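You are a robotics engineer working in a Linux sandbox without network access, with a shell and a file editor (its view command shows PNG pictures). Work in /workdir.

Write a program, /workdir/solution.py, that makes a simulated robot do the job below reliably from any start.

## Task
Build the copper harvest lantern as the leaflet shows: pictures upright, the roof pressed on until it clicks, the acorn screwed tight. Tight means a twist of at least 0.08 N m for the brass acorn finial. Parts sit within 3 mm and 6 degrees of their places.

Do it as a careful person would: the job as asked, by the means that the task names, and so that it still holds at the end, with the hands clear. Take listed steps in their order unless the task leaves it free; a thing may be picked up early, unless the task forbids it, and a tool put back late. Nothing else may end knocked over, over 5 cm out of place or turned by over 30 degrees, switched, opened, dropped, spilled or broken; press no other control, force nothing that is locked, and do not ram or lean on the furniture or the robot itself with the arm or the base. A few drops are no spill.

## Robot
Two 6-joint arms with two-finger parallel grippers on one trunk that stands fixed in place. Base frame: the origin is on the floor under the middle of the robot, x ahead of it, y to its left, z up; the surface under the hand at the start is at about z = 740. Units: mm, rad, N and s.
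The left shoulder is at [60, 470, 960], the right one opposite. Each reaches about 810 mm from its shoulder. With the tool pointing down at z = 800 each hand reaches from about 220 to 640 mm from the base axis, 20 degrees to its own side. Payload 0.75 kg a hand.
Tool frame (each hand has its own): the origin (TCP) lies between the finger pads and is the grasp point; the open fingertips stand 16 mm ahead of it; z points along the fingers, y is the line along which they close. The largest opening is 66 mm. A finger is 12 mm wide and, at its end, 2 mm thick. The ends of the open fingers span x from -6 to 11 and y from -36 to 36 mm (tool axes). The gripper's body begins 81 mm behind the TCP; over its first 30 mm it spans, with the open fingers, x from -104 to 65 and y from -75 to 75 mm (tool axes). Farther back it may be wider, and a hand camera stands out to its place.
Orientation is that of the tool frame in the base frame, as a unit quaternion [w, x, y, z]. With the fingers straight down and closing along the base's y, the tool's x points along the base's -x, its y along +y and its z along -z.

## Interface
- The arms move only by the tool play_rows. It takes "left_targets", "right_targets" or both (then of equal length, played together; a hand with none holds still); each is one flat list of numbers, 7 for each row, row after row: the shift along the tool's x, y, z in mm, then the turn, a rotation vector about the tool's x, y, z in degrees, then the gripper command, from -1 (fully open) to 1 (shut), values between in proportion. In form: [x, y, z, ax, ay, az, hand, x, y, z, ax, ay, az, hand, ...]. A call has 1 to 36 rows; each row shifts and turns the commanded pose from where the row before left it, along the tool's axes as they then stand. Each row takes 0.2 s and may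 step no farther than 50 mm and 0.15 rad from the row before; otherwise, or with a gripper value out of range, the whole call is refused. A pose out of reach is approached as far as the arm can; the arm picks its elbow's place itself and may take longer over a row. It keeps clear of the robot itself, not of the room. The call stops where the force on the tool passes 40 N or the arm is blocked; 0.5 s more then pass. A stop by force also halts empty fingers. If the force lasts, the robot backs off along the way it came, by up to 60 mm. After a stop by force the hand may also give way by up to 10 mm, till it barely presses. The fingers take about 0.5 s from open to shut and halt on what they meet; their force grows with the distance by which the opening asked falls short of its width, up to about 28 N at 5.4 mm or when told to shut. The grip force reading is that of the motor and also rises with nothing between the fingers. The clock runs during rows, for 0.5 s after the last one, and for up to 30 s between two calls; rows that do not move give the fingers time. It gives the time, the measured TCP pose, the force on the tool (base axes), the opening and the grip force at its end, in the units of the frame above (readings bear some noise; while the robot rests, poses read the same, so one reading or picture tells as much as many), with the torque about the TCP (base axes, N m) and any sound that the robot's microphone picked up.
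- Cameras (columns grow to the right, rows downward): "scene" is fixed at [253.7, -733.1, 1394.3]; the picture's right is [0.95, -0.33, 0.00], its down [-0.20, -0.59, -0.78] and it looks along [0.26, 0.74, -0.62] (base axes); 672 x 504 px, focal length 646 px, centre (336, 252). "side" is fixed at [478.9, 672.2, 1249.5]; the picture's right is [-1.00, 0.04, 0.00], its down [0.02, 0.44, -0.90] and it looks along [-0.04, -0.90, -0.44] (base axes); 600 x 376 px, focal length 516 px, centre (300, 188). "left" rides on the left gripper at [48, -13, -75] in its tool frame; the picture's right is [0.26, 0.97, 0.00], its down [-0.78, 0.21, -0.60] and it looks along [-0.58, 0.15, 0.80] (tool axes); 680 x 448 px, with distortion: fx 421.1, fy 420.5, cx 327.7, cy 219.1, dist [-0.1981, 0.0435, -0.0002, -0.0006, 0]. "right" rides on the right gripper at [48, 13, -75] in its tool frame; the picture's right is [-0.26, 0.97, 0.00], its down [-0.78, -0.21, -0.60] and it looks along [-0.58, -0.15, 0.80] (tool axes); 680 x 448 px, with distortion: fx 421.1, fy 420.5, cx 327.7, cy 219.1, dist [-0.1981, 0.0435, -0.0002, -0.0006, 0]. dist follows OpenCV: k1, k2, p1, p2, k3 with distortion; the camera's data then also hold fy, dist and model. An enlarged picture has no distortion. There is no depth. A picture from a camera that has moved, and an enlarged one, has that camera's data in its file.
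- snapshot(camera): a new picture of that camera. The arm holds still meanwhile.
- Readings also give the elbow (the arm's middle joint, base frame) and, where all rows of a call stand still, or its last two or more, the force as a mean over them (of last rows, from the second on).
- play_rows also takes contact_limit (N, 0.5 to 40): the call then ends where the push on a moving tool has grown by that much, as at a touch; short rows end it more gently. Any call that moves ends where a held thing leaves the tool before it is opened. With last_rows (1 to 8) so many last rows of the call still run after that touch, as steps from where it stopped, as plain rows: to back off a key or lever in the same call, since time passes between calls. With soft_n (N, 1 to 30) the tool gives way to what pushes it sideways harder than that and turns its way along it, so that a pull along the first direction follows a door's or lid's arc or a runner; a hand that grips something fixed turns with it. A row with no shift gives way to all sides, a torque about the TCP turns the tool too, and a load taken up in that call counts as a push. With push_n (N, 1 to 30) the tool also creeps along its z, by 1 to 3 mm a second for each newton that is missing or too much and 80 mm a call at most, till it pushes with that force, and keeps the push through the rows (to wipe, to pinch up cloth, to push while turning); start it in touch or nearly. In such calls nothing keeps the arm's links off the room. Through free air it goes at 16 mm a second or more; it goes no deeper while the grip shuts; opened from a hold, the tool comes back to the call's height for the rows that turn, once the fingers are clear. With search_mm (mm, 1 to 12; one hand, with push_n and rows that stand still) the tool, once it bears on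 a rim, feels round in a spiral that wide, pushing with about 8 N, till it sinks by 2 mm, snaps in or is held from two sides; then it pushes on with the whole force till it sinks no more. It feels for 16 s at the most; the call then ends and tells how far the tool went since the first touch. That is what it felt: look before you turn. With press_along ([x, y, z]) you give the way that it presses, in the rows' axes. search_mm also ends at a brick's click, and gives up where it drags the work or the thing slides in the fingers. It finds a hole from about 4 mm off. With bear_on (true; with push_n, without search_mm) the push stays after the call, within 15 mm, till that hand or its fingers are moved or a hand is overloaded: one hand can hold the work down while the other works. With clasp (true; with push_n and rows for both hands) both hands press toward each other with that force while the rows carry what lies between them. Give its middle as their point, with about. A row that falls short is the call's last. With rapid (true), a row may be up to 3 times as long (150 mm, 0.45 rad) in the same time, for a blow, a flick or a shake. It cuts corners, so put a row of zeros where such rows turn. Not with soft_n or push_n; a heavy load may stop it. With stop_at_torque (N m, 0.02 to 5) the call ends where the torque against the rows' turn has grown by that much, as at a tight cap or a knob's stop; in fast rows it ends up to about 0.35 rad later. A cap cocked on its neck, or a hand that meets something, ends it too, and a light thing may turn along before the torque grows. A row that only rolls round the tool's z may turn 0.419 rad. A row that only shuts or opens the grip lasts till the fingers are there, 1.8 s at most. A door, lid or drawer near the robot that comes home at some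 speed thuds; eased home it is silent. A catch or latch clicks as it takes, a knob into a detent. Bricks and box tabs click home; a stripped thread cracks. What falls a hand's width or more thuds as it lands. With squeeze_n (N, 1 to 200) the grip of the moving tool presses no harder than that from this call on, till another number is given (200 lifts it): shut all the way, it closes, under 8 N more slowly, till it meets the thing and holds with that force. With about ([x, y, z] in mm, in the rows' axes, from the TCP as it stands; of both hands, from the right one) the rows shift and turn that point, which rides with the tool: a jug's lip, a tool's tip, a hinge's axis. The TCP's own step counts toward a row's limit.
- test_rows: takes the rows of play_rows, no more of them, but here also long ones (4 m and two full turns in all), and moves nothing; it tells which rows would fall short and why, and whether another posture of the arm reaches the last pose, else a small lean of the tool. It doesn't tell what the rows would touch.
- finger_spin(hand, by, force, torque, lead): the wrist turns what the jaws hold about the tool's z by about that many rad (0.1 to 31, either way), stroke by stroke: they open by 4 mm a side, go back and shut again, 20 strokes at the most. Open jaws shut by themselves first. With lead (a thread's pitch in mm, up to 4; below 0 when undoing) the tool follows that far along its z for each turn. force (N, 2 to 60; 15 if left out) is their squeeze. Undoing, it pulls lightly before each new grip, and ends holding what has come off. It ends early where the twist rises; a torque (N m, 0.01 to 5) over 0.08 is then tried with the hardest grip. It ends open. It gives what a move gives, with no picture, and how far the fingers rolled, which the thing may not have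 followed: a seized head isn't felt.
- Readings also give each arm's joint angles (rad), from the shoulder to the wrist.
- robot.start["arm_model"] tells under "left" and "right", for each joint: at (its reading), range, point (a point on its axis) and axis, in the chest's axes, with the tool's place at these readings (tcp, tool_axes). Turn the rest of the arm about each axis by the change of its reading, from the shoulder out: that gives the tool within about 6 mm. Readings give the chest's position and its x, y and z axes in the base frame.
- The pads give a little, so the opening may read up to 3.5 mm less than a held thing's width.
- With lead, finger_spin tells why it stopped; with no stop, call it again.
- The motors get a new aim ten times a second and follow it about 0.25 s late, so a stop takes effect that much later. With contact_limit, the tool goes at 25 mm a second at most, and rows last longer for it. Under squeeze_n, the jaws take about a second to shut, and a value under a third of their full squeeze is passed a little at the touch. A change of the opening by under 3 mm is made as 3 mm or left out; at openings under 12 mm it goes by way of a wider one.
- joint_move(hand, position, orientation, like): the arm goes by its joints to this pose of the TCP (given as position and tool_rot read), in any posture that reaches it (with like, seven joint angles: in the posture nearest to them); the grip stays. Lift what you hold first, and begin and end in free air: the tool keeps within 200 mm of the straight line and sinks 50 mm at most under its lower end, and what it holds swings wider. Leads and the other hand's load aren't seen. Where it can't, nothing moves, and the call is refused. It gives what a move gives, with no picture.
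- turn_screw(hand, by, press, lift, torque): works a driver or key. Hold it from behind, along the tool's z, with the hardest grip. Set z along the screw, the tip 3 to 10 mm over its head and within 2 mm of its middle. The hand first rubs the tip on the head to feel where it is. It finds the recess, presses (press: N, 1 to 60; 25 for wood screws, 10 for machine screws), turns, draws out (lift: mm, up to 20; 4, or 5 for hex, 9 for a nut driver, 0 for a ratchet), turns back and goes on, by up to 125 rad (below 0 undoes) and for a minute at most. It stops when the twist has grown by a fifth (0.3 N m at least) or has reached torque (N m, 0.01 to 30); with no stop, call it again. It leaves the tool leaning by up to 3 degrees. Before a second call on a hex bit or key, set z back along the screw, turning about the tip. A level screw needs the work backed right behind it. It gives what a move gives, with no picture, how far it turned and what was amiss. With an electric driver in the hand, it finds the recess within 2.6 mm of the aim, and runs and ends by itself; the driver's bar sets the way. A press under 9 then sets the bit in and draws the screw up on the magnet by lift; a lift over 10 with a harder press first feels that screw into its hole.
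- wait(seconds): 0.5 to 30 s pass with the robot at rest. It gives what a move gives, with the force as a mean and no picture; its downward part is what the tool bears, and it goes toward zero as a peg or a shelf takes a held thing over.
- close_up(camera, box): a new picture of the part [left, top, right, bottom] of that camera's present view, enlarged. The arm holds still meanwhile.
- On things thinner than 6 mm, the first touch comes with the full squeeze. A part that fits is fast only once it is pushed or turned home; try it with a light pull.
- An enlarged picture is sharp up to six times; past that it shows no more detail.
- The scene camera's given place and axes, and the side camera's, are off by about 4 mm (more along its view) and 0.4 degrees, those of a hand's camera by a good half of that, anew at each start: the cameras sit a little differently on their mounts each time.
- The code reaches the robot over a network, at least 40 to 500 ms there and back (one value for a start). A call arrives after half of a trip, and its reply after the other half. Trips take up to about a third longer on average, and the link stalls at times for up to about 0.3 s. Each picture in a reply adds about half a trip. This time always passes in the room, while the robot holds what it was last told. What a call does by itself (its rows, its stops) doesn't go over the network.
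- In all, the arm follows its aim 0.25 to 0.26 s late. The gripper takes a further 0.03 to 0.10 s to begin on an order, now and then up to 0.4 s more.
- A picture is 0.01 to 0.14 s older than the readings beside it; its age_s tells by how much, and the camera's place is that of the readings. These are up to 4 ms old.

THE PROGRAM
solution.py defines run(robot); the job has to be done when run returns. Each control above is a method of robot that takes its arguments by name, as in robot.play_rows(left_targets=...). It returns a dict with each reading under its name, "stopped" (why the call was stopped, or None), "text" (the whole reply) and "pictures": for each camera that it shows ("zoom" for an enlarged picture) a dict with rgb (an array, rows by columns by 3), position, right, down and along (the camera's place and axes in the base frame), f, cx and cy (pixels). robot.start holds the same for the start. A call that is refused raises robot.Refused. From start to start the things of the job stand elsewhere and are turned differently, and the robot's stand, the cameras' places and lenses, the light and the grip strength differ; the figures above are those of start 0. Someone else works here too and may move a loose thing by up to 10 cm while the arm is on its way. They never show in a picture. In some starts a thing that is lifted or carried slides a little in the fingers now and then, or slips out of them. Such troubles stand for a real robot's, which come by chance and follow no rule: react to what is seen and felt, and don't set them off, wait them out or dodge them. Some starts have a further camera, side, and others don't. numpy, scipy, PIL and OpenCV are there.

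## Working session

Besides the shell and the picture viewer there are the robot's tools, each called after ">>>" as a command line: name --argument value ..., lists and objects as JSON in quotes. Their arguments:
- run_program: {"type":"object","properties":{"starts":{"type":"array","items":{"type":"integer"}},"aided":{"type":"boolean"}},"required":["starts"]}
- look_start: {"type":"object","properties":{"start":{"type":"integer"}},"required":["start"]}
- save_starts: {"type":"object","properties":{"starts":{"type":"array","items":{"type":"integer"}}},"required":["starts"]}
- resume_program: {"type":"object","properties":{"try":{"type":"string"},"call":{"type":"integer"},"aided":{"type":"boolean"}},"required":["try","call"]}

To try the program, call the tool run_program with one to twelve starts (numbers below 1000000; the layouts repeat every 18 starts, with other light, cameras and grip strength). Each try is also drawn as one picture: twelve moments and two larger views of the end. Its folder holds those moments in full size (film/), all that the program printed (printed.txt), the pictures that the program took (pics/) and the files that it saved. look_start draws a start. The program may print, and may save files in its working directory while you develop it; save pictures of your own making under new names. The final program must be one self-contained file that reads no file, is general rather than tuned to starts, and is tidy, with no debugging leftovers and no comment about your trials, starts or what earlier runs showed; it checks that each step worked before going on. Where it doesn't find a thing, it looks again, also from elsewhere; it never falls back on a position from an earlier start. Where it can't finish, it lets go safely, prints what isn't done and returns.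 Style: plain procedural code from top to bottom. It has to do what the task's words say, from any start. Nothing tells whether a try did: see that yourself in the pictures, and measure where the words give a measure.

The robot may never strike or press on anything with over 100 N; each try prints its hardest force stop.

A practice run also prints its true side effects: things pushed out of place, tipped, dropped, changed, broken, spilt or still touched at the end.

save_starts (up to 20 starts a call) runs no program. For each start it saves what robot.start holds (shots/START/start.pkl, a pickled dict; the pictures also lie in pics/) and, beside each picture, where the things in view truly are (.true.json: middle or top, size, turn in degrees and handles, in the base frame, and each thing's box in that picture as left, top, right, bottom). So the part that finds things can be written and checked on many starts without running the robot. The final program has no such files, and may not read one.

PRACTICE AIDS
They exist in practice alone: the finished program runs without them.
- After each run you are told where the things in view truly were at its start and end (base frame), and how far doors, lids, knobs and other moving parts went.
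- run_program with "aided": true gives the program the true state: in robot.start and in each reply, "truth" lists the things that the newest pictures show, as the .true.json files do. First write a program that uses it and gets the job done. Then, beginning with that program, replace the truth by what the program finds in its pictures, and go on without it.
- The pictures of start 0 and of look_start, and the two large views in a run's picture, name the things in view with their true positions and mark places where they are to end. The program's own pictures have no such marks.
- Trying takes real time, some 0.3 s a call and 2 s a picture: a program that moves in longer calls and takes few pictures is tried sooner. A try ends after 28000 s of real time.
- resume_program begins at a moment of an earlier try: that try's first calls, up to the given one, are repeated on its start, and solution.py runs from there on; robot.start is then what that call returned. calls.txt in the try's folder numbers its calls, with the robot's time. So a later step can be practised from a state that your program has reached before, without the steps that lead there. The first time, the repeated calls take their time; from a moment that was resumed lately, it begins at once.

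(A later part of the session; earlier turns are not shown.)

```bash
cd /workdir; cat src/70_plans.py
```

```text
# ---------------------------------------------------------------- planning a move

PAD_MIDDLE, PAD_GIVE, FINGERTIP, JAW_ROOM, NARROWEST = 2.5, 0.8, 16.0, 20.0, 3.0
TILTS = np.radians([0, 10, -10, 20, -20, 30, -30, 40, -40, 44, -44, 50, -50, 55, -55, 63, -63])
ROUND = np.radians(np.arange(0, 360, 15))
QUARTERS = np.radians([0, 90, 180, 270])
SKEWS = np.radians([0, 15, 30, 45])
LEAST_ROOM, APPROACH, HOP = 3.0, 70.0, 55.0
UP = np.array([0.0, 0.0, 1.0])


def grip_pose(point, yaw, tilt, ahead=0.0, across=PAD_MIDDLE):
    """The tool pose, tilted about its closing line, that has this point between its pads."""
    return pose(point) @ spin(z=yaw) @ spin(y=np.pi + tilt) @ shift(-across, 0, -ahead)


def low_grip(point, yaw, tilt, floor, across=PAD_MIDDLE):
    """The grip on this point that reaches as far past it as a floor at this height allows."""
    past = (point[2] - floor - 6 * abs(np.sin(tilt))) / np.cos(tilt)
    return grip_pose(point, yaw, tilt, FINGERTIP - np.clip(past, 2, 16), across)


def is_upright(place):
    return place[2, 2] > 0.9


def new_grip(thing, place, width, cost=0.0, squarer=()):
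    """A way to take a thing: the tool's pose in its axes, and the squarer grips into which it may turn."""
    return Record(pose=place, width=width, opening=min(WIDEST, width + JAW_ROOM), squarer=squarer,
                  cost=cost + 4 * (1 + (thing.pose @ place)[2, 2]))


def lying_grips(thing):
    """The ways to take a round thing that lies on its side, square to its axis or askew."""
    along = np.arctan2(thing.pose[1, 2], thing.pose[0, 2])
    corners = np.vstack([one.corners for one in thing.shape.solids])
    heights = {"acorn": [12], "candle": [55, 35, 14]}.get(thing.kind, [])
    for height, yaw, tilt, sign in product(heights, (0, np.pi), TILTS, SIGNS):
        row, point = (), carry(thing.pose, (0, 0, height))
        floor = point[2] - thing.shape.high[0] + 6 if thing.where == "askew" else TABLE + 1.5
        for skew in SKEWS:
            place = inverse(thing.pose) @ low_grip(point, along + yaw + sign * skew, tilt, floor)
            width = np.ptp(carry(inverse(place), corners)[:, 1])
            if width < 48:
                row += (new_grip(thing, place, width, 8 * skew, row),)
        yield from row[sign < 0:]


def grips(thing):
    """The ways to take a thing as it rests now."""
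    if thing.kind == "ring":
        return [new_grip(thing, low_grip((0, 0, 5.8), yaw, tilt, 1.0), 56.6) for yaw, tilt in product(ROUND, TILTS)]
    if not is_upright(thing.pose):
        return lying_grips(thing)
    if thing.kind in PANE_HALF:
        return [new_grip(thing, grip_pose((x, 0, PANE_HEIGHT - 10), yaw, tilt), 3.6, abs(x) / 12 + 6 * tilt ** 2)
                for x, yaw, tilt in product((0, -14, 14), (0, np.pi), TILTS[:7])]
    if thing.kind == "frame":
        return [new_grip(thing, grip_pose((48 * a, 36 * b, 90), yaw, tilt), 14)
                for a, b, yaw, tilt in product(SIGNS, SIGNS, QUARTERS, TILTS[:9])]
    if thing.kind == "roof":
        return [new_grip(thing, low_grip((0, 0, 47), yaw, tilt, 35.5), 35.2) for yaw, tilt in product(QUARTERS, TILTS)]
    if thing.kind == "candle":
        return [new_grip(thing, grip_pose((0, 0, 60), yaw, tilt), 40) for yaw, tilt in product(ROUND, TILTS)]
    return [new_grip(thing, low_grip((0, 0, 12), yaw, tilt, 4.5, 0), 26.5) for yaw, tilt in product(ROUND, TILTS)]


def pushes(thing, bearing):
    """The ways to set the shut fingertips just behind a thing that is to be pushed along this bearing."""
    ahead, skin = spin(z=bearing)[:3, 0], carry(thing.pose, thing.shape.skin)
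    for yaw, tilt in product(bearing + QUARTERS, TILTS):
        tool = grip_pose(np.r_[middle(thing)[:2], skin[:, 2].min() + 8], yaw, tilt, FINGERTIP)
        hand = carry(tool, hand_points(NARROWEST))
        overlap = (hand[hand[:, 2] < skin[:, 2].max() + 4] @ ahead).max() - (skin @ ahead).min()
        place = inverse(thing.pose) @ pose(-(overlap + 4) * ahead) @ tool
        yield new_grip(thing, place, NARROWEST - JAW_ROOM, overlap / 20)


def way_room(tools, opening, others):
    """The least clearance of the hand on the straight ways through these poses.

    After repeated setbacks, the margins in the shapes count as room too.
    """
    least, leeway = AURA, min(6, 2 * len(setbacks[1:]))
    for a, b in zip(tools, tools[1:]):
        step = between(a, b)
        for t in np.linspace(0, 1, int(length(step[:3]) / 14) + 2):
            least = min(least, hand_clearance(a @ motion(step * t), opening, others) + leeway)
            if least < LEAST_ROOM:
                return least
    return least


def room_cost(room):
    return np.inf if room < LEAST_ROOM else 12 / room


def stand_off(arm, tool, step):
    """The tool's pose a step away, and its cost; it is drawn in, square to the jaws, if need be."""
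    back = unit(np.cross(tool[:3, 1], (0, 0, 1)))
    back *= np.sign(back @ (arm.shoulder - tool[:3, 3]))
    poses = np.array([pose(step + back * way) @ tool for way in (0, 25, 50, 80)])
    costs = strain(joints_for(arm, poses)) + 0.5 * np.arange(4)
    return poses[costs.argmin()], costs.min()


def ways_to_take(thing, choices=None):
    """Each hand and grip in reach of a thing, with the tool's poses before it, at it and over it.

    A hand comes along its fingers or, if it is much tilted, also from above. After repeated
    setbacks chance has a share in the costs, so that other ways get tried.
    """
    bottom = carry(thing.pose, thing.shape.skin)[:, 2].min()
    height = 60 if thing.where == "table" else max(60, TABLE + POST_TOP + 2 - bottom)
    for arm in arms.values():
        if arm.load is thing:
            tool, grip = tool_pose(arm), Record(pose=inverse(thing.held), width=arm.opening)
            yield Record(thing=thing, arm=arm, grip=grip, near=tool, take=tool, above=tool, room=AURA, cost=0.0)
            return
    for arm, grip in product(arms.values(), choices or grips(thing)):
        take = thing.pose @ grip.pose
        cost = grip.cost + strain(joints_for(arm, np.array([take, shift(z=20) @ take]))).max()
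        cost += 4 * len(setbacks[1:]) * chance.random()
        if np.isfinite(cost) and carry(take, HAND_BODY)[:, 2].min() > TABLE - 1:
            above, last = stand_off(arm, take, UP * height)
            for extra, side in enumerate([-take[:3, 2], UP][:1 + (take[2, 2] > -0.9)]):
                near, first = stand_off(arm, take, APPROACH * side)
                if np.isfinite(first + last):
                    yield Record(thing=thing, arm=arm, grip=grip, near=near, take=take, above=above, room=None,
                                 cost=cost + max(first, last) + extra)


def plan_move(thing, goals, entry, costs=0.0, tilt=1.15):
    """The best way to take a thing and bring it to one of these poses, or None.

    It comes down from the entry's height, with the tool tilted no more than given.
    """
    goals, others, options = np.array(goals), others_than(thing), []
    for way in ways_to_take(thing):
        puts = goals @ way.grip.pose
        totals = (way.cost + costs + strain(joints_for(way.arm, puts))
                  + strain(joints_for(way.arm, shift(z=entry) @ puts)) + 4 * (1 + puts[:, 2, 2]))
        if -puts[0, 2, 2] > np.cos(tilt) and carry(puts[0], HAND_BODY)[:, 2].min() > TABLE - 1:
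            options += [(totals[k], way, k) for k in np.argsort(totals)[:60] if totals[k] < np.inf]
    best = Record(cost=np.inf)
    for cost, way, k in sorted(options, key=lambda option: option[0])[:3000]:
        if cost + 2 * room_cost(20) > best.cost:
            break
        if way.room is None:
            way.room = way_room([way.near, way.take, shift(z=20) @ way.take, way.above], way.grip.opening, others)
        if cost + room_cost(way.room) < best.cost:
            put = goals[k] @ way.grip.pose
            room = way_room([put, shift(z=entry) @ put], min(WIDEST, way.grip.width + 10), others)
            cost += room_cost(way.room) + room_cost(room)
            if cost < best.cost:
                best = Record(**{**vars(way), "cost": cost}, goal=goals[k], choice=k, entry=entry)
    return best if np.isfinite(best.cost) else None


def plan_drag(handle, shifts, others, choices=None):
    """The best way to take a thing and slide it along the table to each of these shifts; or None."""
    best = Record(cost=np.inf)
    for way in ways_to_take(handle, choices):
        tools = [way.take] + [pose(step) @ way.take for step in shifts]
        leave, cost = stand_off(way.arm, tools[-1], -APPROACH * way.take[:3, 2])
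        cost += way.cost + strain(joints_for(way.arm, np.array(tools))).max()
        if cost < best.cost and all(line(way.arm, a, b, 40) for a, b in zip(tools, tools[1:])):
            cost += room_cost(way_room([way.near, way.take], way.grip.opening, others_than(handle)))
            cost += room_cost(way_room(tools + [leave], way.grip.opening, others))
            if cost < best.cost:
                best = Record(**{**vars(way), "cost": cost}, shifts=shifts, leave=leave)
    return best if np.isfinite(best.cost) else None


def plan_shove(thing):
    """The best way to push a thing, which lies too close to others for a grip, into the open; or None."""
    others, skin, ways = others_than(thing), carry(thing.pose, thing.shape.skin), np.arange(0, 170, 10)
    plans = []
    for bearing in ROUND:
        ahead = spin(z=bearing)[:3, 0]
        rooms = np.array([min(30, distance_to(others, points), distance_to_furniture(points))
                          for points in skin + ways[:, None, None] * ahead])
        costs = np.where(np.minimum.accumulate(rooms) < min(rooms[0], 0) - 3, np.inf, ways / 40 - rooms / 3)
        k = costs.argmin()
        if rooms[k] > rooms[0] + 8:
            plan = plan_drag(thing, [(ways[k] + 4) * ahead], others, list(pushes(thing, bearing)))
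            plans += [] if plan is None else [(plan.cost + costs[k], plan)]
    return min(plans, key=lambda one: one[0])[1] if plans else None


# ---------------------------------------------------------------- planning the use of the table

SPOTS = np.stack(np.meshgrid(np.arange(200.0, 700, 10), np.arange(-380.0, 490, 10), indexing="ij"), -1)


def spot_cells(points):
    cells = np.clip(np.rint((points - SPOTS[0, 0]) / 10).astype(int), 0, np.array(SPOTS.shape[:2]) - 1)
    return cells[..., 0], cells[..., 1]


def footprint(thing):
    return thinned(carry(thing.pose, thing.shape.skin)[:, :2], 8)


def footprint_gaps(thing, points):
    """For each spot, how near these points would be to a thing that is slid there."""
    local = (points - SPOTS[:, :, None]) @ thing.pose[:2, :2]
    return length(np.maximum(np.abs(local) - thing.shape.high[:2], 0)).min(-1)


def upright_strain(arm, height, farther=0.0):
    """For each spot, the strain of a hand that points down at this height, a bit farther out."""
    away = unit(SPOTS - arm.shoulder[:2])
    tools = np.zeros((*SPOTS.shape[:2], 4, 4))
    tools[..., :2, 0], tools[..., :2, 1] = -away, away[..., ::-1] * (-1, 1)
    tools[..., :2, 3], tools[..., 2, 2:], tools[..., 3, 3] = SPOTS + farther * away, (-1, TABLE + height), 1
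    return strain(joints_for(arm, tools))


def plan_way(thing, spot_costs, fixed, movable):
    """The best spot to slide a thing to, by at most two straight legs.

    Gives the cost, the legs' ends and those movable things that are in the way.
    """
    start, reach = thing.pose[:2, 3], np.abs(thing.pose[0, :2]) @ thing.shape.high[:2]
    furniture = np.minimum(SPOTS[..., 0] - min(PLATFORM_FRONT + reach, start[0] - 12),
                           max(LEAFLET_FOOT - reach, start[0] + 12) - SPOTS[..., 0])
    gaps = np.dstack([np.min([furniture] + [footprint_gaps(thing, footprint(other)) for other in fixed], axis=0)]
                     + [footprint_gaps(thing, footprint(other)) for other in movable])

    order = np.argsort(spot_costs, axis=None)[:600:2]
    ends, turns = SPOTS.reshape(-1, 2)[order], np.r_[[start], SPOTS[::4, ::4].reshape(-1, 2)]
    least = np.clip(gaps[spot_cells(start)] - 4, 1, 16)
    first = (gaps[spot_cells(np.linspace(start, turns, 40))] < least).any(0)
    turns, first = turns[~first[:, 0]], first[~first[:, 0]]
    touched = first[:, None] | (gaps[spot_cells(np.linspace(turns[:, None], ends[None], 40))] < least).any(0)
    costs = (spot_costs.ravel()[order] + (length(turns - start)[:, None] + length(turns[:, None] - ends)) / 150
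             + 0.3 * (length(turns - start) > 0)[:, None] + 3 * touched[..., 1:].sum(-1))
    costs[touched[..., 0]] = np.inf
    if not np.isfinite(costs).any():
        return np.inf, [], []
    i, k = np.unravel_index(costs.argmin(), costs.shape)
    return costs[i, k], [turns[i], ends[k]], [other for other, hit in zip(movable, touched[i, k, 1:]) if hit]


def loose_things():
    return [thing for thing in things.values() if thing.where == "table" and thing.kind not in ("frame", "holder")]


def swept(thing, shifts):
    """The ground that a thing covers while it is slid to each of these shifts in turn."""
    ends = np.r_[[(0, 0, 0)], shifts][:, :2]
    steps = np.vstack([np.linspace(a, b, 12) for a, b in zip(ends, ends[1:])])
    return thinned((footprint(thing) + steps[:, None]).reshape(-1, 2), 12)


def plan_holder():
    """The hand that is to take the panes, and the shift of the holder that brings them in its reach."""
    holder, choices = things["holder"], []
    toward = -np.sign(holder.pose[0, 1]) * holder.pose[:3, 1] * (1, 1, 0)
    panes = sorted(riders(holder), key=lambda pane: toward @ pane.pose[:3, 3])
    for way in (0, 40, 70, 100, 130, 160, 190):
        ways = [list(ways_to_take(moved(pane, pose(way * toward) @ pane.pose))) for pane in panes[:2]]
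        for arm in arms.values():
            costs = [min((one.cost for one in options if one.arm is arm), default=np.inf) for options in ways]
            choices.append((max(costs, default=0) + way / 50 + 2 * (way > 0), arm, way * toward))
    return min(choices, key=lambda choice: choice[0])[1:]


def work_spot_costs(hand, holder_ground):
    """For each spot, how awkward it would be for this hand to build the lantern there."""
    frame = things["frame"]
    costs = upright_strain(hand, POST_TOP + PANE_HEIGHT, 40)
    costs += np.maximum(0, length(SPOTS - hand.other.shoulder[:2]) - 540) / 25 + np.maximum(0, 285 - SPOTS[..., 0]) / 15
    costs += 8 * np.maximum(0, 1 - footprint_gaps(frame, holder_ground) / 70) ** 2
    for other in loose_things():
        costs += np.clip(70 - footprint_gaps(frame, footprint(other)), 0, 40) / 30
    return costs


def handy_places(thing, keep_free=()):
    """Free poses on the table from which a hand, pointing down, can take a thing to the lantern.

    For each hand, some of them are in its reach. Those in the scene camera's view come first,
    and those where the thing has been put before come last.
    """
    cell = spot_cells(things["frame"].pose[:2, 3])
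    strains = [upright_strain(arm, 90) + np.maximum(0, 350 - length(SPOTS - arm.shoulder[:2])) / 20
               for arm in arms.values()]
    height, worst = (232, 20) if thing.kind == "acorn" else (205, 6)
    costs = np.min([own + min(worst, upright_strain(arm, height, 15)[cell])
                    for own, arm in zip(strains, arms.values())], axis=0)
    costs += np.maximum(0, 300 - SPOTS[..., 0]) / 10 + length(SPOTS - middle(thing)[:2]) / 250
    costs += sum(4 * (length(SPOTS - spot) < 60) for spot in thing.stops)
    scene = present_view("scene")
    costs += 4 * ~in_picture(scene, pixels(scene, np.insert(SPOTS, 2, TABLE, axis=-1)), 40)
    home = footprint(moved(things["holder"], things["holder"].home))
    crowd = [(footprint(other), 120 if other.shape.high[2] > 60 else 60) for other in others_than(thing)]
    for points, wanted in crowd + [(points, 120) for points in (*keep_free, home)]:
        gap = length(points - SPOTS[:, :, None]).min(-1) - max(thing.shape.high[:2]) * 1.2
        costs += np.where(gap < 12, np.inf, np.maximum(0, wanted - 20 - gap) / 20)
    spots, costs = SPOTS[::3, ::3].reshape(-1, 2), costs[::3, ::3].ravel()
    best = np.unique([np.argsort(costs + np.minimum(own[::3, ::3].ravel(), 12))[:30] for own in strains])
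    best = best[costs[best] < np.inf]
    return np.array([on_table(*spots[k], yaw) for k in best for yaw in ROUND]), np.repeat(costs[best], len(ROUND))


def plan_relay(thing, keep_free=()):
    """How to stand a thing on a handy spot; failing that, how to lay it so that it can be stood up."""
    goals, costs = handy_places(thing, keep_free)
    plan = plan_move(thing, goals, HOP, costs)
    if plan is not None or is_upright(thing.pose) or thing.kind == "ring":
        return plan
    lying = goals @ next(rest for rest in thing.shape.rests if not is_upright(rest))
    facing = np.max([dot(unit(arm.shoulder - lying[:, :3, 3]), lying[:, :3, 2]) for arm in arms.values()], axis=0)
    lying_costs = costs + 6 * (1 - facing)
    for _ in range(8):
        plan = plan_move(thing, lying, HOP, lying_costs)
        if plan is None or plan_move(moved(thing, plan.goal), goals, HOP, costs):
            break
        lying_costs[length(lying[:, :3, 3] - plan.goal[:3, 3]) < 50] = np.inf
    return plan
```

```bash
cd /workdir; cat src/75_tracking.py src/80_handling.py
```

```text
# ---------------------------------------------------------------- keeping track of the things

IN_HAND = ([2, 0.7, 2], [0.008, 0.04, 0.008])
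COARSE, FINE = (8, 5, 3.5, 2.5, 1.5, 1.2), (2.5, 1.5, 1.2)
SIDE_STEPS = {"hand": {0: (3.5, 7, 11), 2: (3.5, 7, 11), 3: (0.016,), 4: (0.05, 0.13)},
              "holder": {0: (3.5, 7, 11), 3: (0.035, 0.07)},
              "table": {0: (3,), 1: (3,)}, "lantern": {0: (3,), 1: (3,), 2: (3,)},
              "askew": {0: (4,), 1: (4,), 2: (4,), 3: (0.3,), 4: (0.3,), 5: (0.3,)}}


def place_at(thing, place):
    for rider in riders(thing):
        rider.pose = place @ inverse(thing.pose) @ rider.pose
    thing.pose = place


def refit(views, loose, reaches=COARSE):
    """Fits things to the views, each as far as the table, a slot or a hand leaves it free."""
    before, hands = [thing.pose for thing in loose], [arm for arm in arms.values() if arm.load is not None]
    for thing in loose:
        loosen_resting(thing)
    for arm in hands:
        loosen(arm.load, IN_HAND, tool_pose(arm))
    fit(views, loose, reaches=reaches)
    for thing, old, new in zip(loose, before, [thing.pose for thing in loose]):
        thing.pose = old
        place_at(thing, new)
    for arm in hands:
        arm.load.held = inverse(tool_pose(arm)) @ arm.load.pose


def views_of(points, names):
    """Enlarged pictures of these points from those of the cameras that can see them."""
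    views = []
    for name in names:
        view = present_view(name)
        seen = in_picture(view, pixels(view, points)) & ~behind_platform(view.pose[:3, 3], points)
        for arm in arms.values():
            if arm.name != name:
                seen &= ~blocked(arm_balls(arm, arm.q, arm.opening), view.pose[:3, 3], points)
        if seen.mean() > 0.3:
            views.append(close_up(name, points))
    return views


def locate(views, thing):
    """Fits a thing to the views. As a fit may catch on a parallel edge, it tries the neighbouring ones too."""
    def trial(place, reaches=FINE):
        copies = [copy_of(view) for view in views]
        place_at(thing, place)
        refit(copies, [thing], reaches)
        hits, total = evidence(copies, thing)
        return Record(pose=thing.pose, share=hits / total, merit=hits ** 2 / total)

    best = trial(thing.pose)
    steps = [thing.pivot @ motion(sign * size * np.eye(6)[axis]) @ inverse(thing.pivot) for sign in SIGNS
             for axis, sizes in SIDE_STEPS[thing.where].items() for size in sizes]
    while best.share < 0.88:
        rival = max([trial(best.pose, COARSE)] + [trial(step @ best.pose) for step in steps], key=lambda one: one.merit)
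        NOTE(f"{best.share:.2f} {rival.merit / (best.merit + 1e-9):.2f}")
        if rival.merit < 1.1 * best.merit + 1:
            break
        best = rival
    place_at(thing, best.pose)
    refit(views, [thing], FINE)


def measure_load(arm, views, base=None):
    """Measures how a thing lies in the fingers, where it may have slid, and where its base is."""
    CASE("load", views, arm.name, base and base.name)
    thing = arm.load
    start = thing.pose  # dev
    if base is not None:
        before = base.pose  # dev
        locate(views, base)
        print("   base", between(before, base.pose) * DEG, support(views, base), NOTES())
        expect_seen(views, base)
    locate(views, thing)
    refit(views, [thing] if base is None else [base, thing], FINE)
    print("   load", between(start, thing.pose) * DEG, support(views, thing), *[f"{v.camera.name} {support([v], thing):.2f}" for v in views], NOTES())
    KEEP(views)


def lose_track(thing):
    """Notes that a thing has to be sought anew, and with it the holder or the frame that it was in."""
    if thing.where == "lantern":
        things["frame"].astray, thing.seat = True, inverse(things["frame"].pose) @ thing.pose
    elif thing.where == "holder":
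        things["holder"].astray = True
    thing.where, thing.astray = "table", True


def expect_seen(views, thing):
    """Raises the alarm if the views ought to show a thing and do not."""
    if evidence(views, thing)[1] > 30 and showing(views, thing) < FAIR:
        KEEP(views)
        lose_track(thing)
        raise Trouble(f"the {thing.name} is not where it was")


def sits_at(views, thing, place):
    """Whether the views show a part down in its seat in the lantern, which guides it sideways."""
    trial = Record(**{**vars(thing), "pose": place, "where": "lantern"})
    locate(views, trial)
    print("   seated", thing.name, between(place, trial.pose) * DEG, showing(views, trial), own_colour(views, trial), NOTES())
    is_there = showing(views, trial) > max(FAIR, 0.76 - own_colour(views, trial))
    return is_there and trial.pose[2, 3] < place[2, 3] + 2.5 and alike(thing.shape, place, trial.pose, 8, 0.07)


def with_riders(thing):
    """A stand-in for a thing together with all that rides on it."""
    solids = [solid(carry(inverse(thing.pose) @ rider.pose, one.corners))
              for rider in riders(thing) for one in rider.shape.bulk]
    group = moved(thing, thing.pose)
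    if solids:
        group.shape = make_shape(thing.shape.solids + solids, thing.shape.colour, 1)
    return group


def empty_slots():
    taken = [pane.pose[:3, 3] for pane in riders(things["holder"])]
    slots = [things["holder"].pose @ shift(0, y, SLOT_FLOOR) for y in SLOTS]
    return [slot for slot in slots if all(length(slot[:3, 3] - spot) > 25 for spot in taken)]


def try_lodgings(thing, views):
    """Seeks a round thing that lies askew on or against others; gives how well it shows, and its pose."""
    trials = [Record(**{**vars(thing), "pose": place, "where": "askew"}) for place in likely_lodgings(thing, views)]
    for trial in trials:
        trial.views = [copy_of(view) for view in best_views(trial, views, 4)]
        refit(trial.views, [trial], (2.5, 2.5, 2.5, *FINE))
    trials = sorted(trials, key=lambda trial: -showing(trial.views, trial))[:2]
    for trial in trials:
        locate(trial.views, trial)
    return max([(showing(trial.views, trial), trial.pose) for trial in trials], key=lambda result: result[0])


def find_again(thing, views):
    """Seeks a thing, with what rides on it: in its seat, in the holder's slots, on the table and on others."""
    if thing.seat is not None:
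        place = things["frame"].pose @ thing.seat
        if sits_at(best_views(moved(thing, place), views, 4), thing, place):
            thing.pose, thing.where, thing.astray = place, "lantern", False
            return
    group, carried = with_riders(thing), riders(thing)
    for rider in carried:
        del things[rider.name]
    as_before = [thing.pose] if carry(thing.pose, thing.shape.skin)[:, 2].min() < TABLE + 4 else []
    found = [(*try_places(group, as_before + likely_places(group, views), views), "table")]
    if thing.kind in PANE_HALF:
        found += [(*try_places(thing, [slot], views, IN_SLOT, slot), "holder") for slot in empty_slots()]
    if thing.shape.turns == 0 and found[0][0] < 0.75:
        quality, place = try_lodgings(thing, views)
        found += [(quality, place, "askew")] if quality > found[0][0] + 0.1 else []
    things.update({rider.name: rider for rider in carried})
    quality, place, where = max(found, key=lambda one: one[0])
    print("   find again", thing.name, quality, place[:3, 3], where)
    if quality > FAIR:
        if thing.shape.turns == 2 and is_upright(place) and place[:3, 0] @ thing.pose[:3, 0] < 0:
            place = place @ spin(z=np.pi)
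        place_at(thing, place)
        thing.where, thing.astray = where, False


def is_gone(thing, views):
    """Whether the views ought to show a thing that stands on the table, and do not."""
    shown = sum((m.weight * m.outer).sum() for m in match_all(views, [thing], 2.6))
    quality = try_places(thing, [thing.pose], views, pivot=pose(middle(thing)))[0]
    NOTE(f"{thing.name[:5]} {shown:.0f} {quality:.2f}")
    return shown > 20 and quality < 0.35 * shown / (shown + 6)


def check_table():
    """Makes sure that the things are still where they were, and seeks those that are not."""
    views = [snapshot(name) for name in fixed_cameras()]
    for thing in things.values():
        thing.astray = thing.astray or (thing.where == "table" and is_gone(thing, views))
    print("   table:", NOTES())
    views = []
    for turn in TURNS:
        astray = [thing for thing in things.values() if thing.astray]
        if astray:
            views = views[-14:] + look_around(turn)
            for thing in sorted(astray, key=lambda thing: (thing.kind not in ("frame", "holder"), -thing.shape.radius)):
                find_again(thing, views)
    for thing in things.values():
        if thing.astray:
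            raise Trouble(f"the {thing.name} is not to be found")


def watch_postures(arm, points):
    """Postures from which the hand's camera has these points in view, the best first."""
    centre, tools, costs = points.mean(0), [], []
    for bearing, height, distance, turn in product(ROUND, np.radians([12, 25, 40]), (230, 290, 370, 470),
                                                   np.radians([0, 45, -45, 90, -90, 180])):
        gaze = pose(centre) @ spin(z=bearing) @ spin(x=-np.pi / 2 - height) @ spin(z=np.pi + turn)
        tools.append(gaze @ shift(z=-distance) @ inverse(arm.mount))
        costs.append(distance / 80 + abs(height - 0.4))
    postures = joints_for(arm, np.array(tools))
    costs = costs + strain(postures) + 0.3 * np.abs(postures - arm.q).max(1)
    return [(costs[k], postures[k]) for k in np.argsort(costs) if costs[k] < np.inf]


def post_watch(arm, points, busy):
    """Places a hand to watch these points, across the scene camera's view and clear of the other hand's busy poses."""
    busy, centre, best = joints_for(arm.other, np.array(busy)), points.mean(0), (np.inf, arm.rest)
    balls = arm_balls(arm.other, busy[0], arm.other.opening)
    around = [thing for thing in standing() if length(middle(thing)[:2] - centre[:2]) > 70]
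    for cost, q in watch_postures(arm, points):
        if cost > best[0]:
            break
        tool = tool_pose(arm, q)
        eye, gap = (tool @ arm.mount)[:3, 3], min(arm_gap(arm, q, other_q) for other_q in busy)
        if gap > 30 and hand_clearance(tool, WIDEST, things.values()) > 25:
            unseen = blocked(balls, eye, points) | hidden_by(around, eye, points) | behind_platform(eye, points)
            cost += 8 * unseen.mean()
            cost += 1.5 * (unit((eye - centre)[:2]) @ unit((cameras["scene"].eye - centre)[:2])) ** 2
            best = min(best, (cost, q), key=lambda choice: choice[0])
    if np.abs(best[1] - arm.q).max() > 0.1:
        travel(arm, best[1])


# ---------------------------------------------------------------- taking, sliding and setting down

def make_way(arm, tools):
    """Sends the other arm to rest if it is in the way of these tool poses."""
    if min(arm_gap(arm, q, arm.other.q) for q in joints_for(arm, np.array(tools))) < 25:
        go_to_rest(arm.other)


def look_at(arm, thing):
    """Corrects a thing's pose with the hand's own camera and with the others that can see it."""
    others = [name for name in cameras if name != arm.name]
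    views = [snapshot(arm.name)] + views_of(carry(thing.pose, thing.shape.skin), others)
    before = thing.pose  # dev
    CASE("look", views, arm.name, thing.name)
    locate(views, thing)
    print("   look", thing.name, between(before, thing.pose) * DEG, agreement(views, [thing]), support(views, thing), len(views), NOTES())
    expect_seen(views, thing)


def shut_on(arm, thing, widths):
    """Shuts the fingers on a thing, and tells which of these widths it has between them."""
    set_jaws(arm, 0)
    pause()
    if not max(1.5, min(widths) - 6) < arm.opening < max(widths) + 3:
        print("   opening", arm.opening, widths)
        lose_track(thing)
        raise Trouble(f"the {thing.name} is not between the fingers")
    return np.abs(np.array(widths) - PAD_GIVE - arm.opening).argmin()


def reach_for(plan):
    """Goes to a thing in two stages, with a look after each; gives the tool's intended pose at it."""
    arm, thing, grip = plan.arm, plan.thing, plan.grip
    make_way(arm, [plan.near, plan.take, plan.above])
    travel(arm, joints_for(arm, plan.near))
    look_at(arm, thing)
    set_jaws(arm, grip.opening)
    close = pose(32 * unit((plan.near - plan.take)[:3, 3])) @ thing.pose @ grip.pose
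    expect_free(slide(arm, close))
    settle(arm, close, 1.2)
    look_at(arm, thing)
    take = thing.pose @ grip.pose
    expect_free(slide(arm, take, 8))
    settle(arm, take, 0.8)
    return take


def take_hold(plan):
    """Shuts the fingers on a thing and notes how it lies between them."""
    arm, thing, take = plan.arm, plan.thing, reach_for(plan)
    outcomes = [plan.grip, *plan.grip.squarer]
    grip = outcomes[shut_on(arm, thing, [one.width for one in outcomes])]
    miss = between(tool_pose(arm), take)
    print("   took", arm.opening, miss * DEG, np.round([one.width for one in outcomes], 1) if outcomes[1:] else "")
    thing.held, thing.width = motion(miss * (1, 0, 1, 0, 1, 0)) @ inverse(grip.pose), arm.opening
    thing.taken_at, thing.where, arm.load = thing.pose, "hand", thing


def pick_up(plan):
    if plan.thing.where != "hand":
        take_hold(plan)
        arm, take = plan.arm, tool_pose(plan.arm)
        expect_free(slide(arm, shift(z=20) @ take, 7))
        expect_free(slide(arm, pose(take[:3, 3] - plan.take[:3, 3]) @ plan.above))


def holding(arm, place):
    """The tool's pose at which what it holds has this pose."""
    return place @ inverse(arm.load.held)


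def let_go(arm, where, gap=12.0):
    ease_off(arm)
    arm.load.where, arm.load = where, None
    set_jaws(arm, arm.opening + gap)
    pause()


def withdraw(arm, step):
    """Takes the open hand away by this step, straight at first, and then opens it wide."""
    expect_free(slide(arm, pose(22 * unit(step)) @ tool_pose(arm), 8))
    expect_free(slide(arm, stand_off(arm, tool_pose(arm), step - 22 * unit(step))[0]))
    set_jaws(arm, WIDEST)


def drag(plan, base):
    """Slides the frame or the holder by a post or a pane."""
    arm, handle = plan.arm, plan.thing
    print("drag", base.name, arm.name, np.array(plan.shifts).round().tolist(), plan.cost)
    make_way(arm, [pose(step) @ plan.take for step in plan.shifts] + [plan.leave])
    where = handle.where
    take_hold(plan)
    take = tool_pose(arm)
    try:
        for step in plan.shifts:
            expect_free(slide(arm, pose(step) @ take, 12, free=False))
    finally:
        way = (tool_pose(arm) - take)[:3, 3] * (1, 1, 0)
        let_go(arm, where, 16)
        handle.pose = handle.taken_at
        place_at(base, pose(way) @ base.pose)
    withdraw(arm, -APPROACH * take[:3, 2])
    look_at(arm, base)


def shove(plan):
    """Pushes a thing into the open with the fingertips, and finds it there."""
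    arm = plan.arm
    print("   shove", plan.thing.name, arm.name, TILT(plan.take), plan.shifts[0], plan.cost)
    make_way(arm, [pose(plan.shifts[0]) @ plan.take, plan.leave])
    take = reach_for(plan)
    lose_track(plan.thing)
    expect_free(slide(arm, pose(plan.shifts[0]) @ take, 4, free=False))
    withdraw(arm, -APPROACH * take[:3, 2])
    check_table()


def set_down(plan, where="table"):
    """Stands what the hand holds at the plan's goal."""
    arm, thing = plan.arm, plan.thing
    make_way(arm, [shift(z=height) @ holding(arm, plan.goal) for height in (0, plan.entry)])
    travel(arm, joints_for(arm, holding(arm, shift(z=plan.entry) @ plan.goal)))
    measure_load(arm, views_of(carry(thing.pose, thing.shape.skin), cameras))
    hover = holding(arm, shift(z=6 if where == "table" else 20) @ plan.goal)
    expect_free(slide(arm, hover, 12))
    settle(arm, hover, 1.0 if where == "table" else 0.4, thing.held[2, 3])
    slide(arm, holding(arm, shift(z=-1.5) @ plan.goal), 3, free=False)
    print("   set down", between(plan.goal, thing.pose) * DEG)
    let_go(arm, where, 16)
    thing.stops.append(plan.goal[:2, 3])
    thing.pose = pose(np.r_[thing.pose[:2, 3], plan.goal[2, 3]], plan.goal[:3, :3])
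    withdraw(arm, plan.entry * UP)
    look_at(arm, thing)


def move_aside(thing, keep_free=()):
    """Stands a thing on a free and handy spot, or a pane in an empty slot."""
    def plan_aside():
        if thing.kind not in PANE_HALF:
            return plan_relay(thing, keep_free)
        return plan_move(thing, [slot @ spin(z=yaw) for slot in empty_slots() for yaw in (0, np.pi)], PANE_HEIGHT + 12)

    plan = plan_aside()
    push = plan_shove(thing) if plan is None and thing.where in ("table", "askew") else None
    if push is not None:
        shove(push)
        plan = plan_aside()
    if plan is None:
        raise Trouble(f"no hand can move the {thing.name}")
    print("aside", thing.name, plan.arm.name, TILT(plan.take), TILT(plan.goal @ plan.grip.pose), plan.goal[:3, 3], plan.cost)
    pick_up(plan)
    if not alike(thing.shape, thing.held, inverse(plan.grip.pose), 10, 0.1):
        plan = plan_aside() or plan
        print("   anew", TILT(plan.goal @ plan.grip.pose), plan.goal[:3, 3], plan.cost)
    set_down(plan, "holder" if thing.kind in PANE_HALF else "table")


def put_down_here(arm):
    """Lowers what a hand holds onto whatever is below it, and lets go."""
    others, skin = others_than(arm.load), carry(arm.load.pose, arm.load.shape.skin)
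    drop = skin[:, 2].min() - TABLE
    drop = next((way for way in np.arange(drop) if distance_to(others, skin - way * UP) <= 0), drop)
    slide(arm, shift(z=-drop) @ tool_pose(arm), 5, free=False)
    let_go(arm, "table")
    withdraw(arm, HOP * UP)


def straighten_up():
    """Stands on the table what the hands hold and, if they can get at it, what has fallen onto other things."""
    for arm in arms.values():
        if arm.load is not None:
            move_aside(arm.load)
    for thing in list(things.values()):
        if thing.where == "askew" and (plan_relay(thing) or plan_shove(thing)):
            move_aside(thing)


def recover():
    """After trouble: notes what has been lost, and takes the hands up and clear of the things."""
    pause()
    for arm in arms.values():
        if has_lost(arm):
            lose_track(arm.load)
            arm.load.pose, arm.load = arm.load.taken_at, None
        if arm.load is None and arm.asked == 0:
            ease_off(arm)
            set_jaws(arm, arm.opening + 16)
        for _ in range(8):
            up, cost = stand_off(arm, tool_pose(arm), 20 * UP)
            if clearance(arm, arm.q) > 15 or np.isinf(cost) or line(arm, tool_pose(arm), up, 8) is None:
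                break
            slide(arm, up, 8, free=False)
        if arm.load is None:
            set_jaws(arm, WIDEST)
```

```bash
cd /workdir; cat src/90_job.py
```

```text
# ---------------------------------------------------------------- the steps of the job

GROOVE_X, GROOVE_Y, ROOF_SEAT, ACORN_SEAT = 48.1, 36.1, 122.0, 58.5
SEATS = {
    "candle": Record(base="frame", places=[shift(z=BASE_TOP)], yaws=ROUND, gate=COLLAR_TOP - BASE_TOP, entry=126),
    "ring": Record(base="frame", places=[shift(z=COLLAR_TOP)], yaws=ROUND, gate=67, entry=120),
    "wide": Record(base="frame", places=[shift(0, side * GROOVE_Y, BASE_TOP) for side in SIGNS], yaws=QUARTERS[::2],
                   gate=POST_TOP - BASE_TOP, entry=126),
    "narrow": Record(base="frame", places=[shift(side * GROOVE_X, 0, BASE_TOP) for side in SIGNS], yaws=QUARTERS[1::2],
                     gate=POST_TOP - BASE_TOP, entry=126),
    "roof": Record(base="frame", places=[shift(z=ROOF_SEAT)], yaws=QUARTERS[::2], gate=POST_TOP - ROOF_SEAT, entry=30),
    "acorn": Record(base="roof", places=[shift(z=ACORN_SEAT)], yaws=ROUND, gate=STUD_TOP - ACORN_SEAT, entry=28)}
STROKE_END, PITCH, TIGHT = 2.65, 0.8, 0.105


def bring_frame_near():
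    """Slides the frame to where a hand can work on it from straight above and the other can watch."""
    frame, holder = things["frame"], things["holder"]
    hand, holder_shift = plan_holder()
    content = 1.0
    for _ in range(8):
        costs = work_spot_costs(hand, swept(holder, [holder_shift]))
        cost, way, in_the_way = plan_way(frame, costs, [holder], loose_things())
        print("frame", hand.name, holder_shift, costs[spot_cells(frame.pose[:2, 3])], cost, way, [t.name for t in in_the_way])
        if costs[spot_cells(frame.pose[:2, 3])] <= cost + content:
            frame.home = frame.pose
            return
        shifts = [np.r_[end - frame.pose[:2, 3], 0] for end in way]
        if in_the_way:
            move_aside(in_the_way[0], [swept(frame, shifts), swept(holder, [holder_shift])])
            continue
        handles = [frame] + [thing for thing in riders(frame) if thing.kind in PANE_HALF]
        for part, handle in product((shifts, [shifts[0], (shifts[0] + shifts[1]) / 2], shifts[:1]), handles):
            plan = plan_drag(handle, part, [holder, *riders(holder), *loose_things()])
            if plan is not None:
                drag(plan, frame)
                content += 1.0
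                break
    raise Trouble("the frame cannot be brought near")


def is_displaced(thing, distance):
    return thing.home is not None and length((thing.home - thing.pose)[:2, 3]) > distance


def slide_holder(step):
    """Slides the holder, square to its slots, by the pane that is to go in last."""
    holder = things["holder"]
    ground = swept(holder, [step])
    for thing in loose_things():
        if length(ground[:, None] - footprint(thing)).min() < 20:
            move_aside(thing, [ground])
    others = [thing for thing in things.values() if thing.where != "holder" and thing is not holder]
    plan = plan_drag(next_panes()[-1], [step], others)
    if plan is None:
        raise Trouble("no hand can slide the holder")
    drag(plan, holder)


def bring_holder_near():
    step = plan_holder()[1]
    if step.any():
        slide_holder(step)


def put_holder_back():
    holder = things["holder"]
    if is_displaced(holder, 30):
        normal = holder.pose[:3, 1] * (1, 1, 0)
        slide_holder(normal * (normal @ (holder.home - holder.pose)[:3, 3]))


def next_panes():
    """The panes that are not in the lantern yet: the wide ones first, and the far one of each kind first."""
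    panes = [thing for thing in things.values() if thing.kind in PANE_HALF and thing.where != "lantern"]
    return sorted(panes, key=lambda pane: (pane.kind == "narrow", pane.where != "hand", -pane.pose[0, 3]))


def free_seats(kind):
    """The poses, in the axes of its base, in which a part of this kind is at home."""
    spec = SEATS[kind]
    taken = [thing.pose[:3, 3] for thing in riders(things["frame"]) if thing.kind == kind]
    return [place @ spin(z=yaw) for place in spec.places for yaw in spec.yaws
            if all(length((things[spec.base].pose @ place)[:3, 3] - spot) > 20 for spot in taken)]


def foot_points(thing, place):
    """Points around the foot of a thing at this pose."""
    low, high = thing.shape.low - 8, thing.shape.high + 8
    return carry(place, np.array(list(product((low[0], high[0]), (low[1], high[1]), (-15, 35)))))


def bring_over_seat(thing):
    """Takes a part and holds it high over its seat, with the other hand watching; gives hand and seat."""
    spec, seats = SEATS[thing.kind], free_seats(thing.kind)
    base, screwed = things[spec.base], thing.kind == "acorn"
    for _ in range(6):
        plan = plan_move(thing, [base.pose @ seat for seat in seats], spec.entry, tilt=0.08 if screwed else 0.8)
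        if plan is not None:
            break
        move_aside(thing)
    else:
        raise Trouble(f"no hand can bring the {thing.name} to its place")
    print(thing.name, plan.arm.name, TILT(plan.take), plan.cost)
    arm, seat, thing.seat = plan.arm, seats[plan.choice], inverse(things["frame"].pose) @ plan.goal
    busy = [shift(z=height) @ plan.goal @ spin(z=yaw) @ plan.grip.pose
            for height in (spec.gate, spec.entry, 0) for yaw in (QUARTERS if screwed else [0])]
    post_watch(arm.other, foot_points(thing, shift(z=spec.gate) @ plan.goal), busy + [plan.near, plan.take, plan.above])
    pick_up(plan)
    travel(arm, joints_for(arm, holding(arm, shift(z=spec.entry) @ base.pose @ seat)))
    return arm, seat


def line_up_over(arm, base, seat, height):
    """Holds a part this high over its seat and corrects it until the pictures show it in line."""
    thing = arm.load
    for _ in range(4):
        goal = holding(arm, shift(z=height) @ base.pose @ seat)
        expect_free(slide(arm, goal, 12))
        settle(arm, goal, 0.4, thing.held[2, 3])
        measure_load(arm, views_of(foot_points(thing, thing.pose), cameras), base)
        miss = between(shift(z=height) @ base.pose @ seat, thing.pose)
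        print("   over", miss * DEG)
        if length(miss[:2]) < 0.7 and length(miss[3:5]) < 0.02 and abs(miss[5]) * thing.shape.turns < 0.018:
            break


def lower_to(arm, place, height, pace):
    """Lowers a part toward this height over a place, and tells how high it gets."""
    expect_free(slide(arm, holding(arm, shift(z=height) @ place), pace, free=False))
    print("   lower", height, between(place, arm.load.pose) * DEG, arm.force, sounds)
    return arm.load.pose[2, 3] - place[2, 3]


def enter(arm, seat, sunk, hover=4):
    """Lowers a part until its foot has sunk so far into its seat; if it lands, lines it up anew."""
    thing, spec = arm.load, SEATS[arm.load.kind]
    base = things[spec.base]
    measure_load(arm, views_of(foot_points(thing, thing.pose), cameras), base)
    for _ in range(5):
        line_up_over(arm, base, seat, spec.gate + hover)
        if lower_to(arm, base.pose @ seat, spec.gate - sunk - 4, 3) < spec.gate - sunk:
            return
    raise Trouble(f"the {thing.name} does not go in")


def set_in(thing):
    """Sets a part into its seat in the frame, and sees that it sits there.

    The ring has play around the candle, so it is centred and let go just over its seat.
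    """
    if thing.where == "lantern":
        return
    frame = things["frame"]
    arm, seat = bring_over_seat(thing)
    enter(arm, seat, 3.5)
    if thing.kind == "ring":
        lower_to(arm, frame.pose @ seat, 4, 8)
        settle(arm, holding(arm, shift(z=1.5) @ frame.pose @ seat), 0.35)
    elif lower_to(arm, frame.pose @ seat, -3, 8) > 2.5:
        measure_load(arm, views_of(carry(thing.pose, thing.shape.skin), cameras), frame)
        if lower_to(arm, frame.pose @ seat, -7, 3) > 2.5:
            raise Trouble(f"the {thing.name} does not go all the way down")
    print("   let go", between(frame.pose @ seat, thing.pose) * DEG)
    let_go(arm, "lantern")
    thing.pose = frame.pose @ seat
    withdraw(arm, UP * max(40, TABLE + POST_TOP + 35 - tool_pose(arm)[2, 3]))
    views = views_of(carry(thing.pose, thing.shape.skin), cameras)
    refit(views, [frame], FINE)
    KEEP(views)
    if not sits_at(views, thing, thing.pose):
        lose_track(thing)
        raise Trouble(f"the {thing.name} does not sit in its place")


def set_pane_in(left_over):
    if len(next_panes()) > left_over:
        set_in(next_panes()[0])


def press_roof():
    """Presses the roof down with both fingertips on its chimney, harder and harder until it clicks."""
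    roof, choices = things["roof"], []
    for arm, yaw in product(arms.values(), ROUND):
        tool = roof.pose @ grip_pose((0, 0, CHIMNEY_TOP), yaw, 0, FINGERTIP)
        crosswise = abs(unit(tool[:2, 3] - arm.shoulder[:2]) @ tool[:2, 1])
        choices.append((strain(joints_for(arm, shift(z=40) @ tool)) + 3 * crosswise, arm, tool))
    _, arm, tool = min(choices, key=lambda choice: choice[0])
    print("press", arm.name, sounds)
    make_way(arm, [tool, shift(z=40) @ tool])
    travel(arm, joints_for(arm, shift(z=40) @ tool))
    grip = inverse(roof.pose) @ tool
    look_at(arm, roof)
    arm.asked = 15.0
    expect_free(slide(arm, shift(z=15) @ roof.pose @ grip))
    settle(arm, shift(z=15) @ roof.pose @ grip, 1.0)
    expect_free(slide(arm, shift(z=2) @ roof.pose @ grip, 4, free=False))
    for force in (10, 17, 24, 30, 30):
        if not has_clicked():
            play(arm, [arm.aim] * 8, push_n=force)
            lose_aim(arm)
            print("   push", force, between(roof.pose @ grip, tool_pose(arm)) * DEG, arm.force, sounds)
    withdraw(arm, 50 * UP)
    look_at(arm, roof)
    if not has_clicked():
        raise Trouble("the roof does not click")


def has_clicked():
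    return any("snap" in sound or "click" in sound for sound in sounds)


def put_roof_on():
    if things["roof"].where != "lantern":
        sounds.clear()
        set_in(things["roof"])
    if not has_clicked():
        press_roof()


def roll_to_start(arm):
    expect_free(roll(arm, -STROKE_END - arm.side * arm.q[5]))


def set_acorn_on():
    """Sets the acorn on the stud and gives it a first stroke, bearing down a little so that its thread takes."""
    acorn, roof = things["acorn"], things["roof"]
    arm, seat = bring_over_seat(acorn)
    roll_to_start(arm)
    seat = seat @ spin(z=heading(inverse(roof.pose @ seat) @ acorn.pose))
    for _ in range(5):
        enter(arm, seat, -1.5, 8)
        measure_load(arm, views_of(foot_points(acorn, acorn.pose), cameras), roof)
        print("   landed", between(roof.pose @ seat, acorn.pose) * DEG)
        if length(between(roof.pose @ seat, acorn.pose)[:2]) < 1.5:
            break
        expect_free(slide(arm, shift(z=10) @ tool_pose(arm), 4, free=False))
    else:
        raise Trouble("the acorn does not land on the stud")
    landed, press = acorn.pose[2, 3], 3.0
    for _ in range(5):
        expect_free(play(arm, [arm.aim @ shift(z=press)]))
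        expect_free(roll(arm, 0.4 * STROKE_END, 0.1))
        press = 2.5 * (acorn.pose[2, 3] > landed + 0.2)
        NOTE(f"{acorn.pose[2, 3] - landed:.1f}")
    print("   started", NOTES())
    let_go(arm, "lantern", 14)
    acorn.hand, acorn.twists = arm, []


def acorn_grip(arm):
    """The tool's pose around the acorn on its stud, turned as the tool is now."""
    return pose(things["acorn"].pose[:3, 3] + (FINGERTIP + 4) * UP) @ spin(z=heading(tool_pose(arm))) @ spin(x=np.pi)


def extra_twist(acorn, count):
    """By how much the last twists exceed that of the free run, which is mostly the joint's friction."""
    return np.mean(acorn.twists[-count:]) - np.median(acorn.twists) if len(acorn.twists) > 8 else 0.0


def stroke(arm, acorn):
    """Turns the acorn as far as the wrist goes; tells whether it has got tight.

    As the twist rises the steps get short and bear down, so that the lantern does not turn along.
    """
    pressed = 0.0
    while arm.side * arm.q[5] < STROKE_END - 0.1:
        step, press = (0.1, 0.8 * (pressed < 8)) if extra_twist(acorn, 1) > 0.4 * TIGHT else (0.3, 0.0)
        expect_free(play(arm, [arm.aim @ shift(z=press) @ spin(z=step)]))
        acorn.twists.append(arm.torque[2])
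        acorn.pose[2, 3] -= PITCH * step / (2 * np.pi)
        pressed += press
        NOTE(f"{arm.torque[2]:.2f}")
        if extra_twist(acorn, 3) > 1.35 * TIGHT or extra_twist(acorn, 8) > TIGHT:
            return True
    return False


def screw_acorn_tight():
    """Screws the acorn on, stroke by stroke, and sees that it sits down on the chimney."""
    acorn, roof = things["acorn"], things["roof"]
    if acorn.where != "lantern":
        set_acorn_on()
    arm = acorn.hand
    if length((tool_pose(arm) - acorn_grip(arm))[:3, 3]) > 12:
        travel(arm, joints_for(arm, shift(z=45) @ acorn_grip(arm)))
        look_at(arm, acorn)
    for _ in range(12):
        roll_to_start(arm)
        acorn.pose[2, 3] = max(acorn.pose[2, 3], roof.pose[2, 3] + CHIMNEY_TOP)
        settle(arm, acorn_grip(arm), 0.6)
        shut_on(arm, acorn, [acorn.width])
        tight = stroke(arm, acorn)
        print("   stroke", len(acorn.twists), NOTES().replace(" |", ""), carry(inverse(roof.pose), tool_pose(arm)[:3, 3]), extra_twist(acorn, 3))
        acorn.pose[:2, 3] = tool_pose(arm)[:2, 3]
        ease_off(arm)
        set_jaws(arm, acorn.width + 14)
        if tight:
            break
    else:
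        raise Trouble("the acorn does not get tight")
    withdraw(arm, 60 * UP)
    views = look_around()
    before = things["frame"].pose  # dev
    find_again(things["frame"], views)
    print("   lantern moved", between(before, things["frame"].pose) * DEG)
    views = best_views(acorn, views, 5)
    locate(views, roof)
    KEEP(views)
    if not sits_at(views, acorn, roof.pose @ shift(z=ACORN_SEAT)):
        raise Trouble("the acorn does not sit down on the chimney")


# ---------------------------------------------------------------- the job

STEPS = (("bring the frame near", bring_frame_near),
         ("set the candle in its socket", lambda: set_in(things["candle"])),
         ("lay the berry ring over the candle", lambda: set_in(things["ring"])),
         ("bring the panes in reach", bring_holder_near),
         ("slide the first pumpkin pane in", lambda: set_pane_in(3)),
         ("slide the second pumpkin pane in", lambda: set_pane_in(2)),
         ("slide the first leaf pane in", lambda: set_pane_in(1)),
         ("put the holder back", put_holder_back),
         ("slide the second leaf pane in", lambda: set_pane_in(0)),
         ("press the roof on until it clicks", put_roof_on),
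         ("screw the acorn on tight", screw_acorn_tight))


def attempt(step, tries=6):
    """Does a step; after trouble, gets clear, looks again and tries anew."""
    setbacks.clear()
    while True:
        try:
            check_table()
            straighten_up()
            if is_displaced(things["frame"], 15) and things["roof"].where != "lantern":
                bring_frame_near()
            return step()
        except (Trouble, robot.Refused) as trouble:
            print(f"Trouble: {trouble}.")
            setbacks.append(trouble)
            recover()
            if len(setbacks) == tries:
                raise


def leave_tidy():
    """Puts down whatever a hand still holds, on a free spot if it can, and takes both arms clear."""
    for arm in arms.values():
        with suppress(Trouble, robot.Refused):
            if arm.load is not None:
                move_aside(arm.load)
        with suppress(Trouble, robot.Refused):
            if arm.load is not None:
                put_down_here(arm)
            go_to_rest(arm)


def run(the_robot):
    meet_robot(the_robot)
    to_do = list(STEPS)
    try:
        survey()
        while to_do:
            SAVE(len(STEPS) - len(to_do))
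            attempt(to_do[0][1])
            del to_do[0]
    except (Trouble, robot.Refused) as trouble:
        print(f"Giving up: {trouble}.")
    leave_tidy()
    print("Not done: " + "; ".join(name for name, _ in to_do) + "." if to_do else "The lantern is built.")
```

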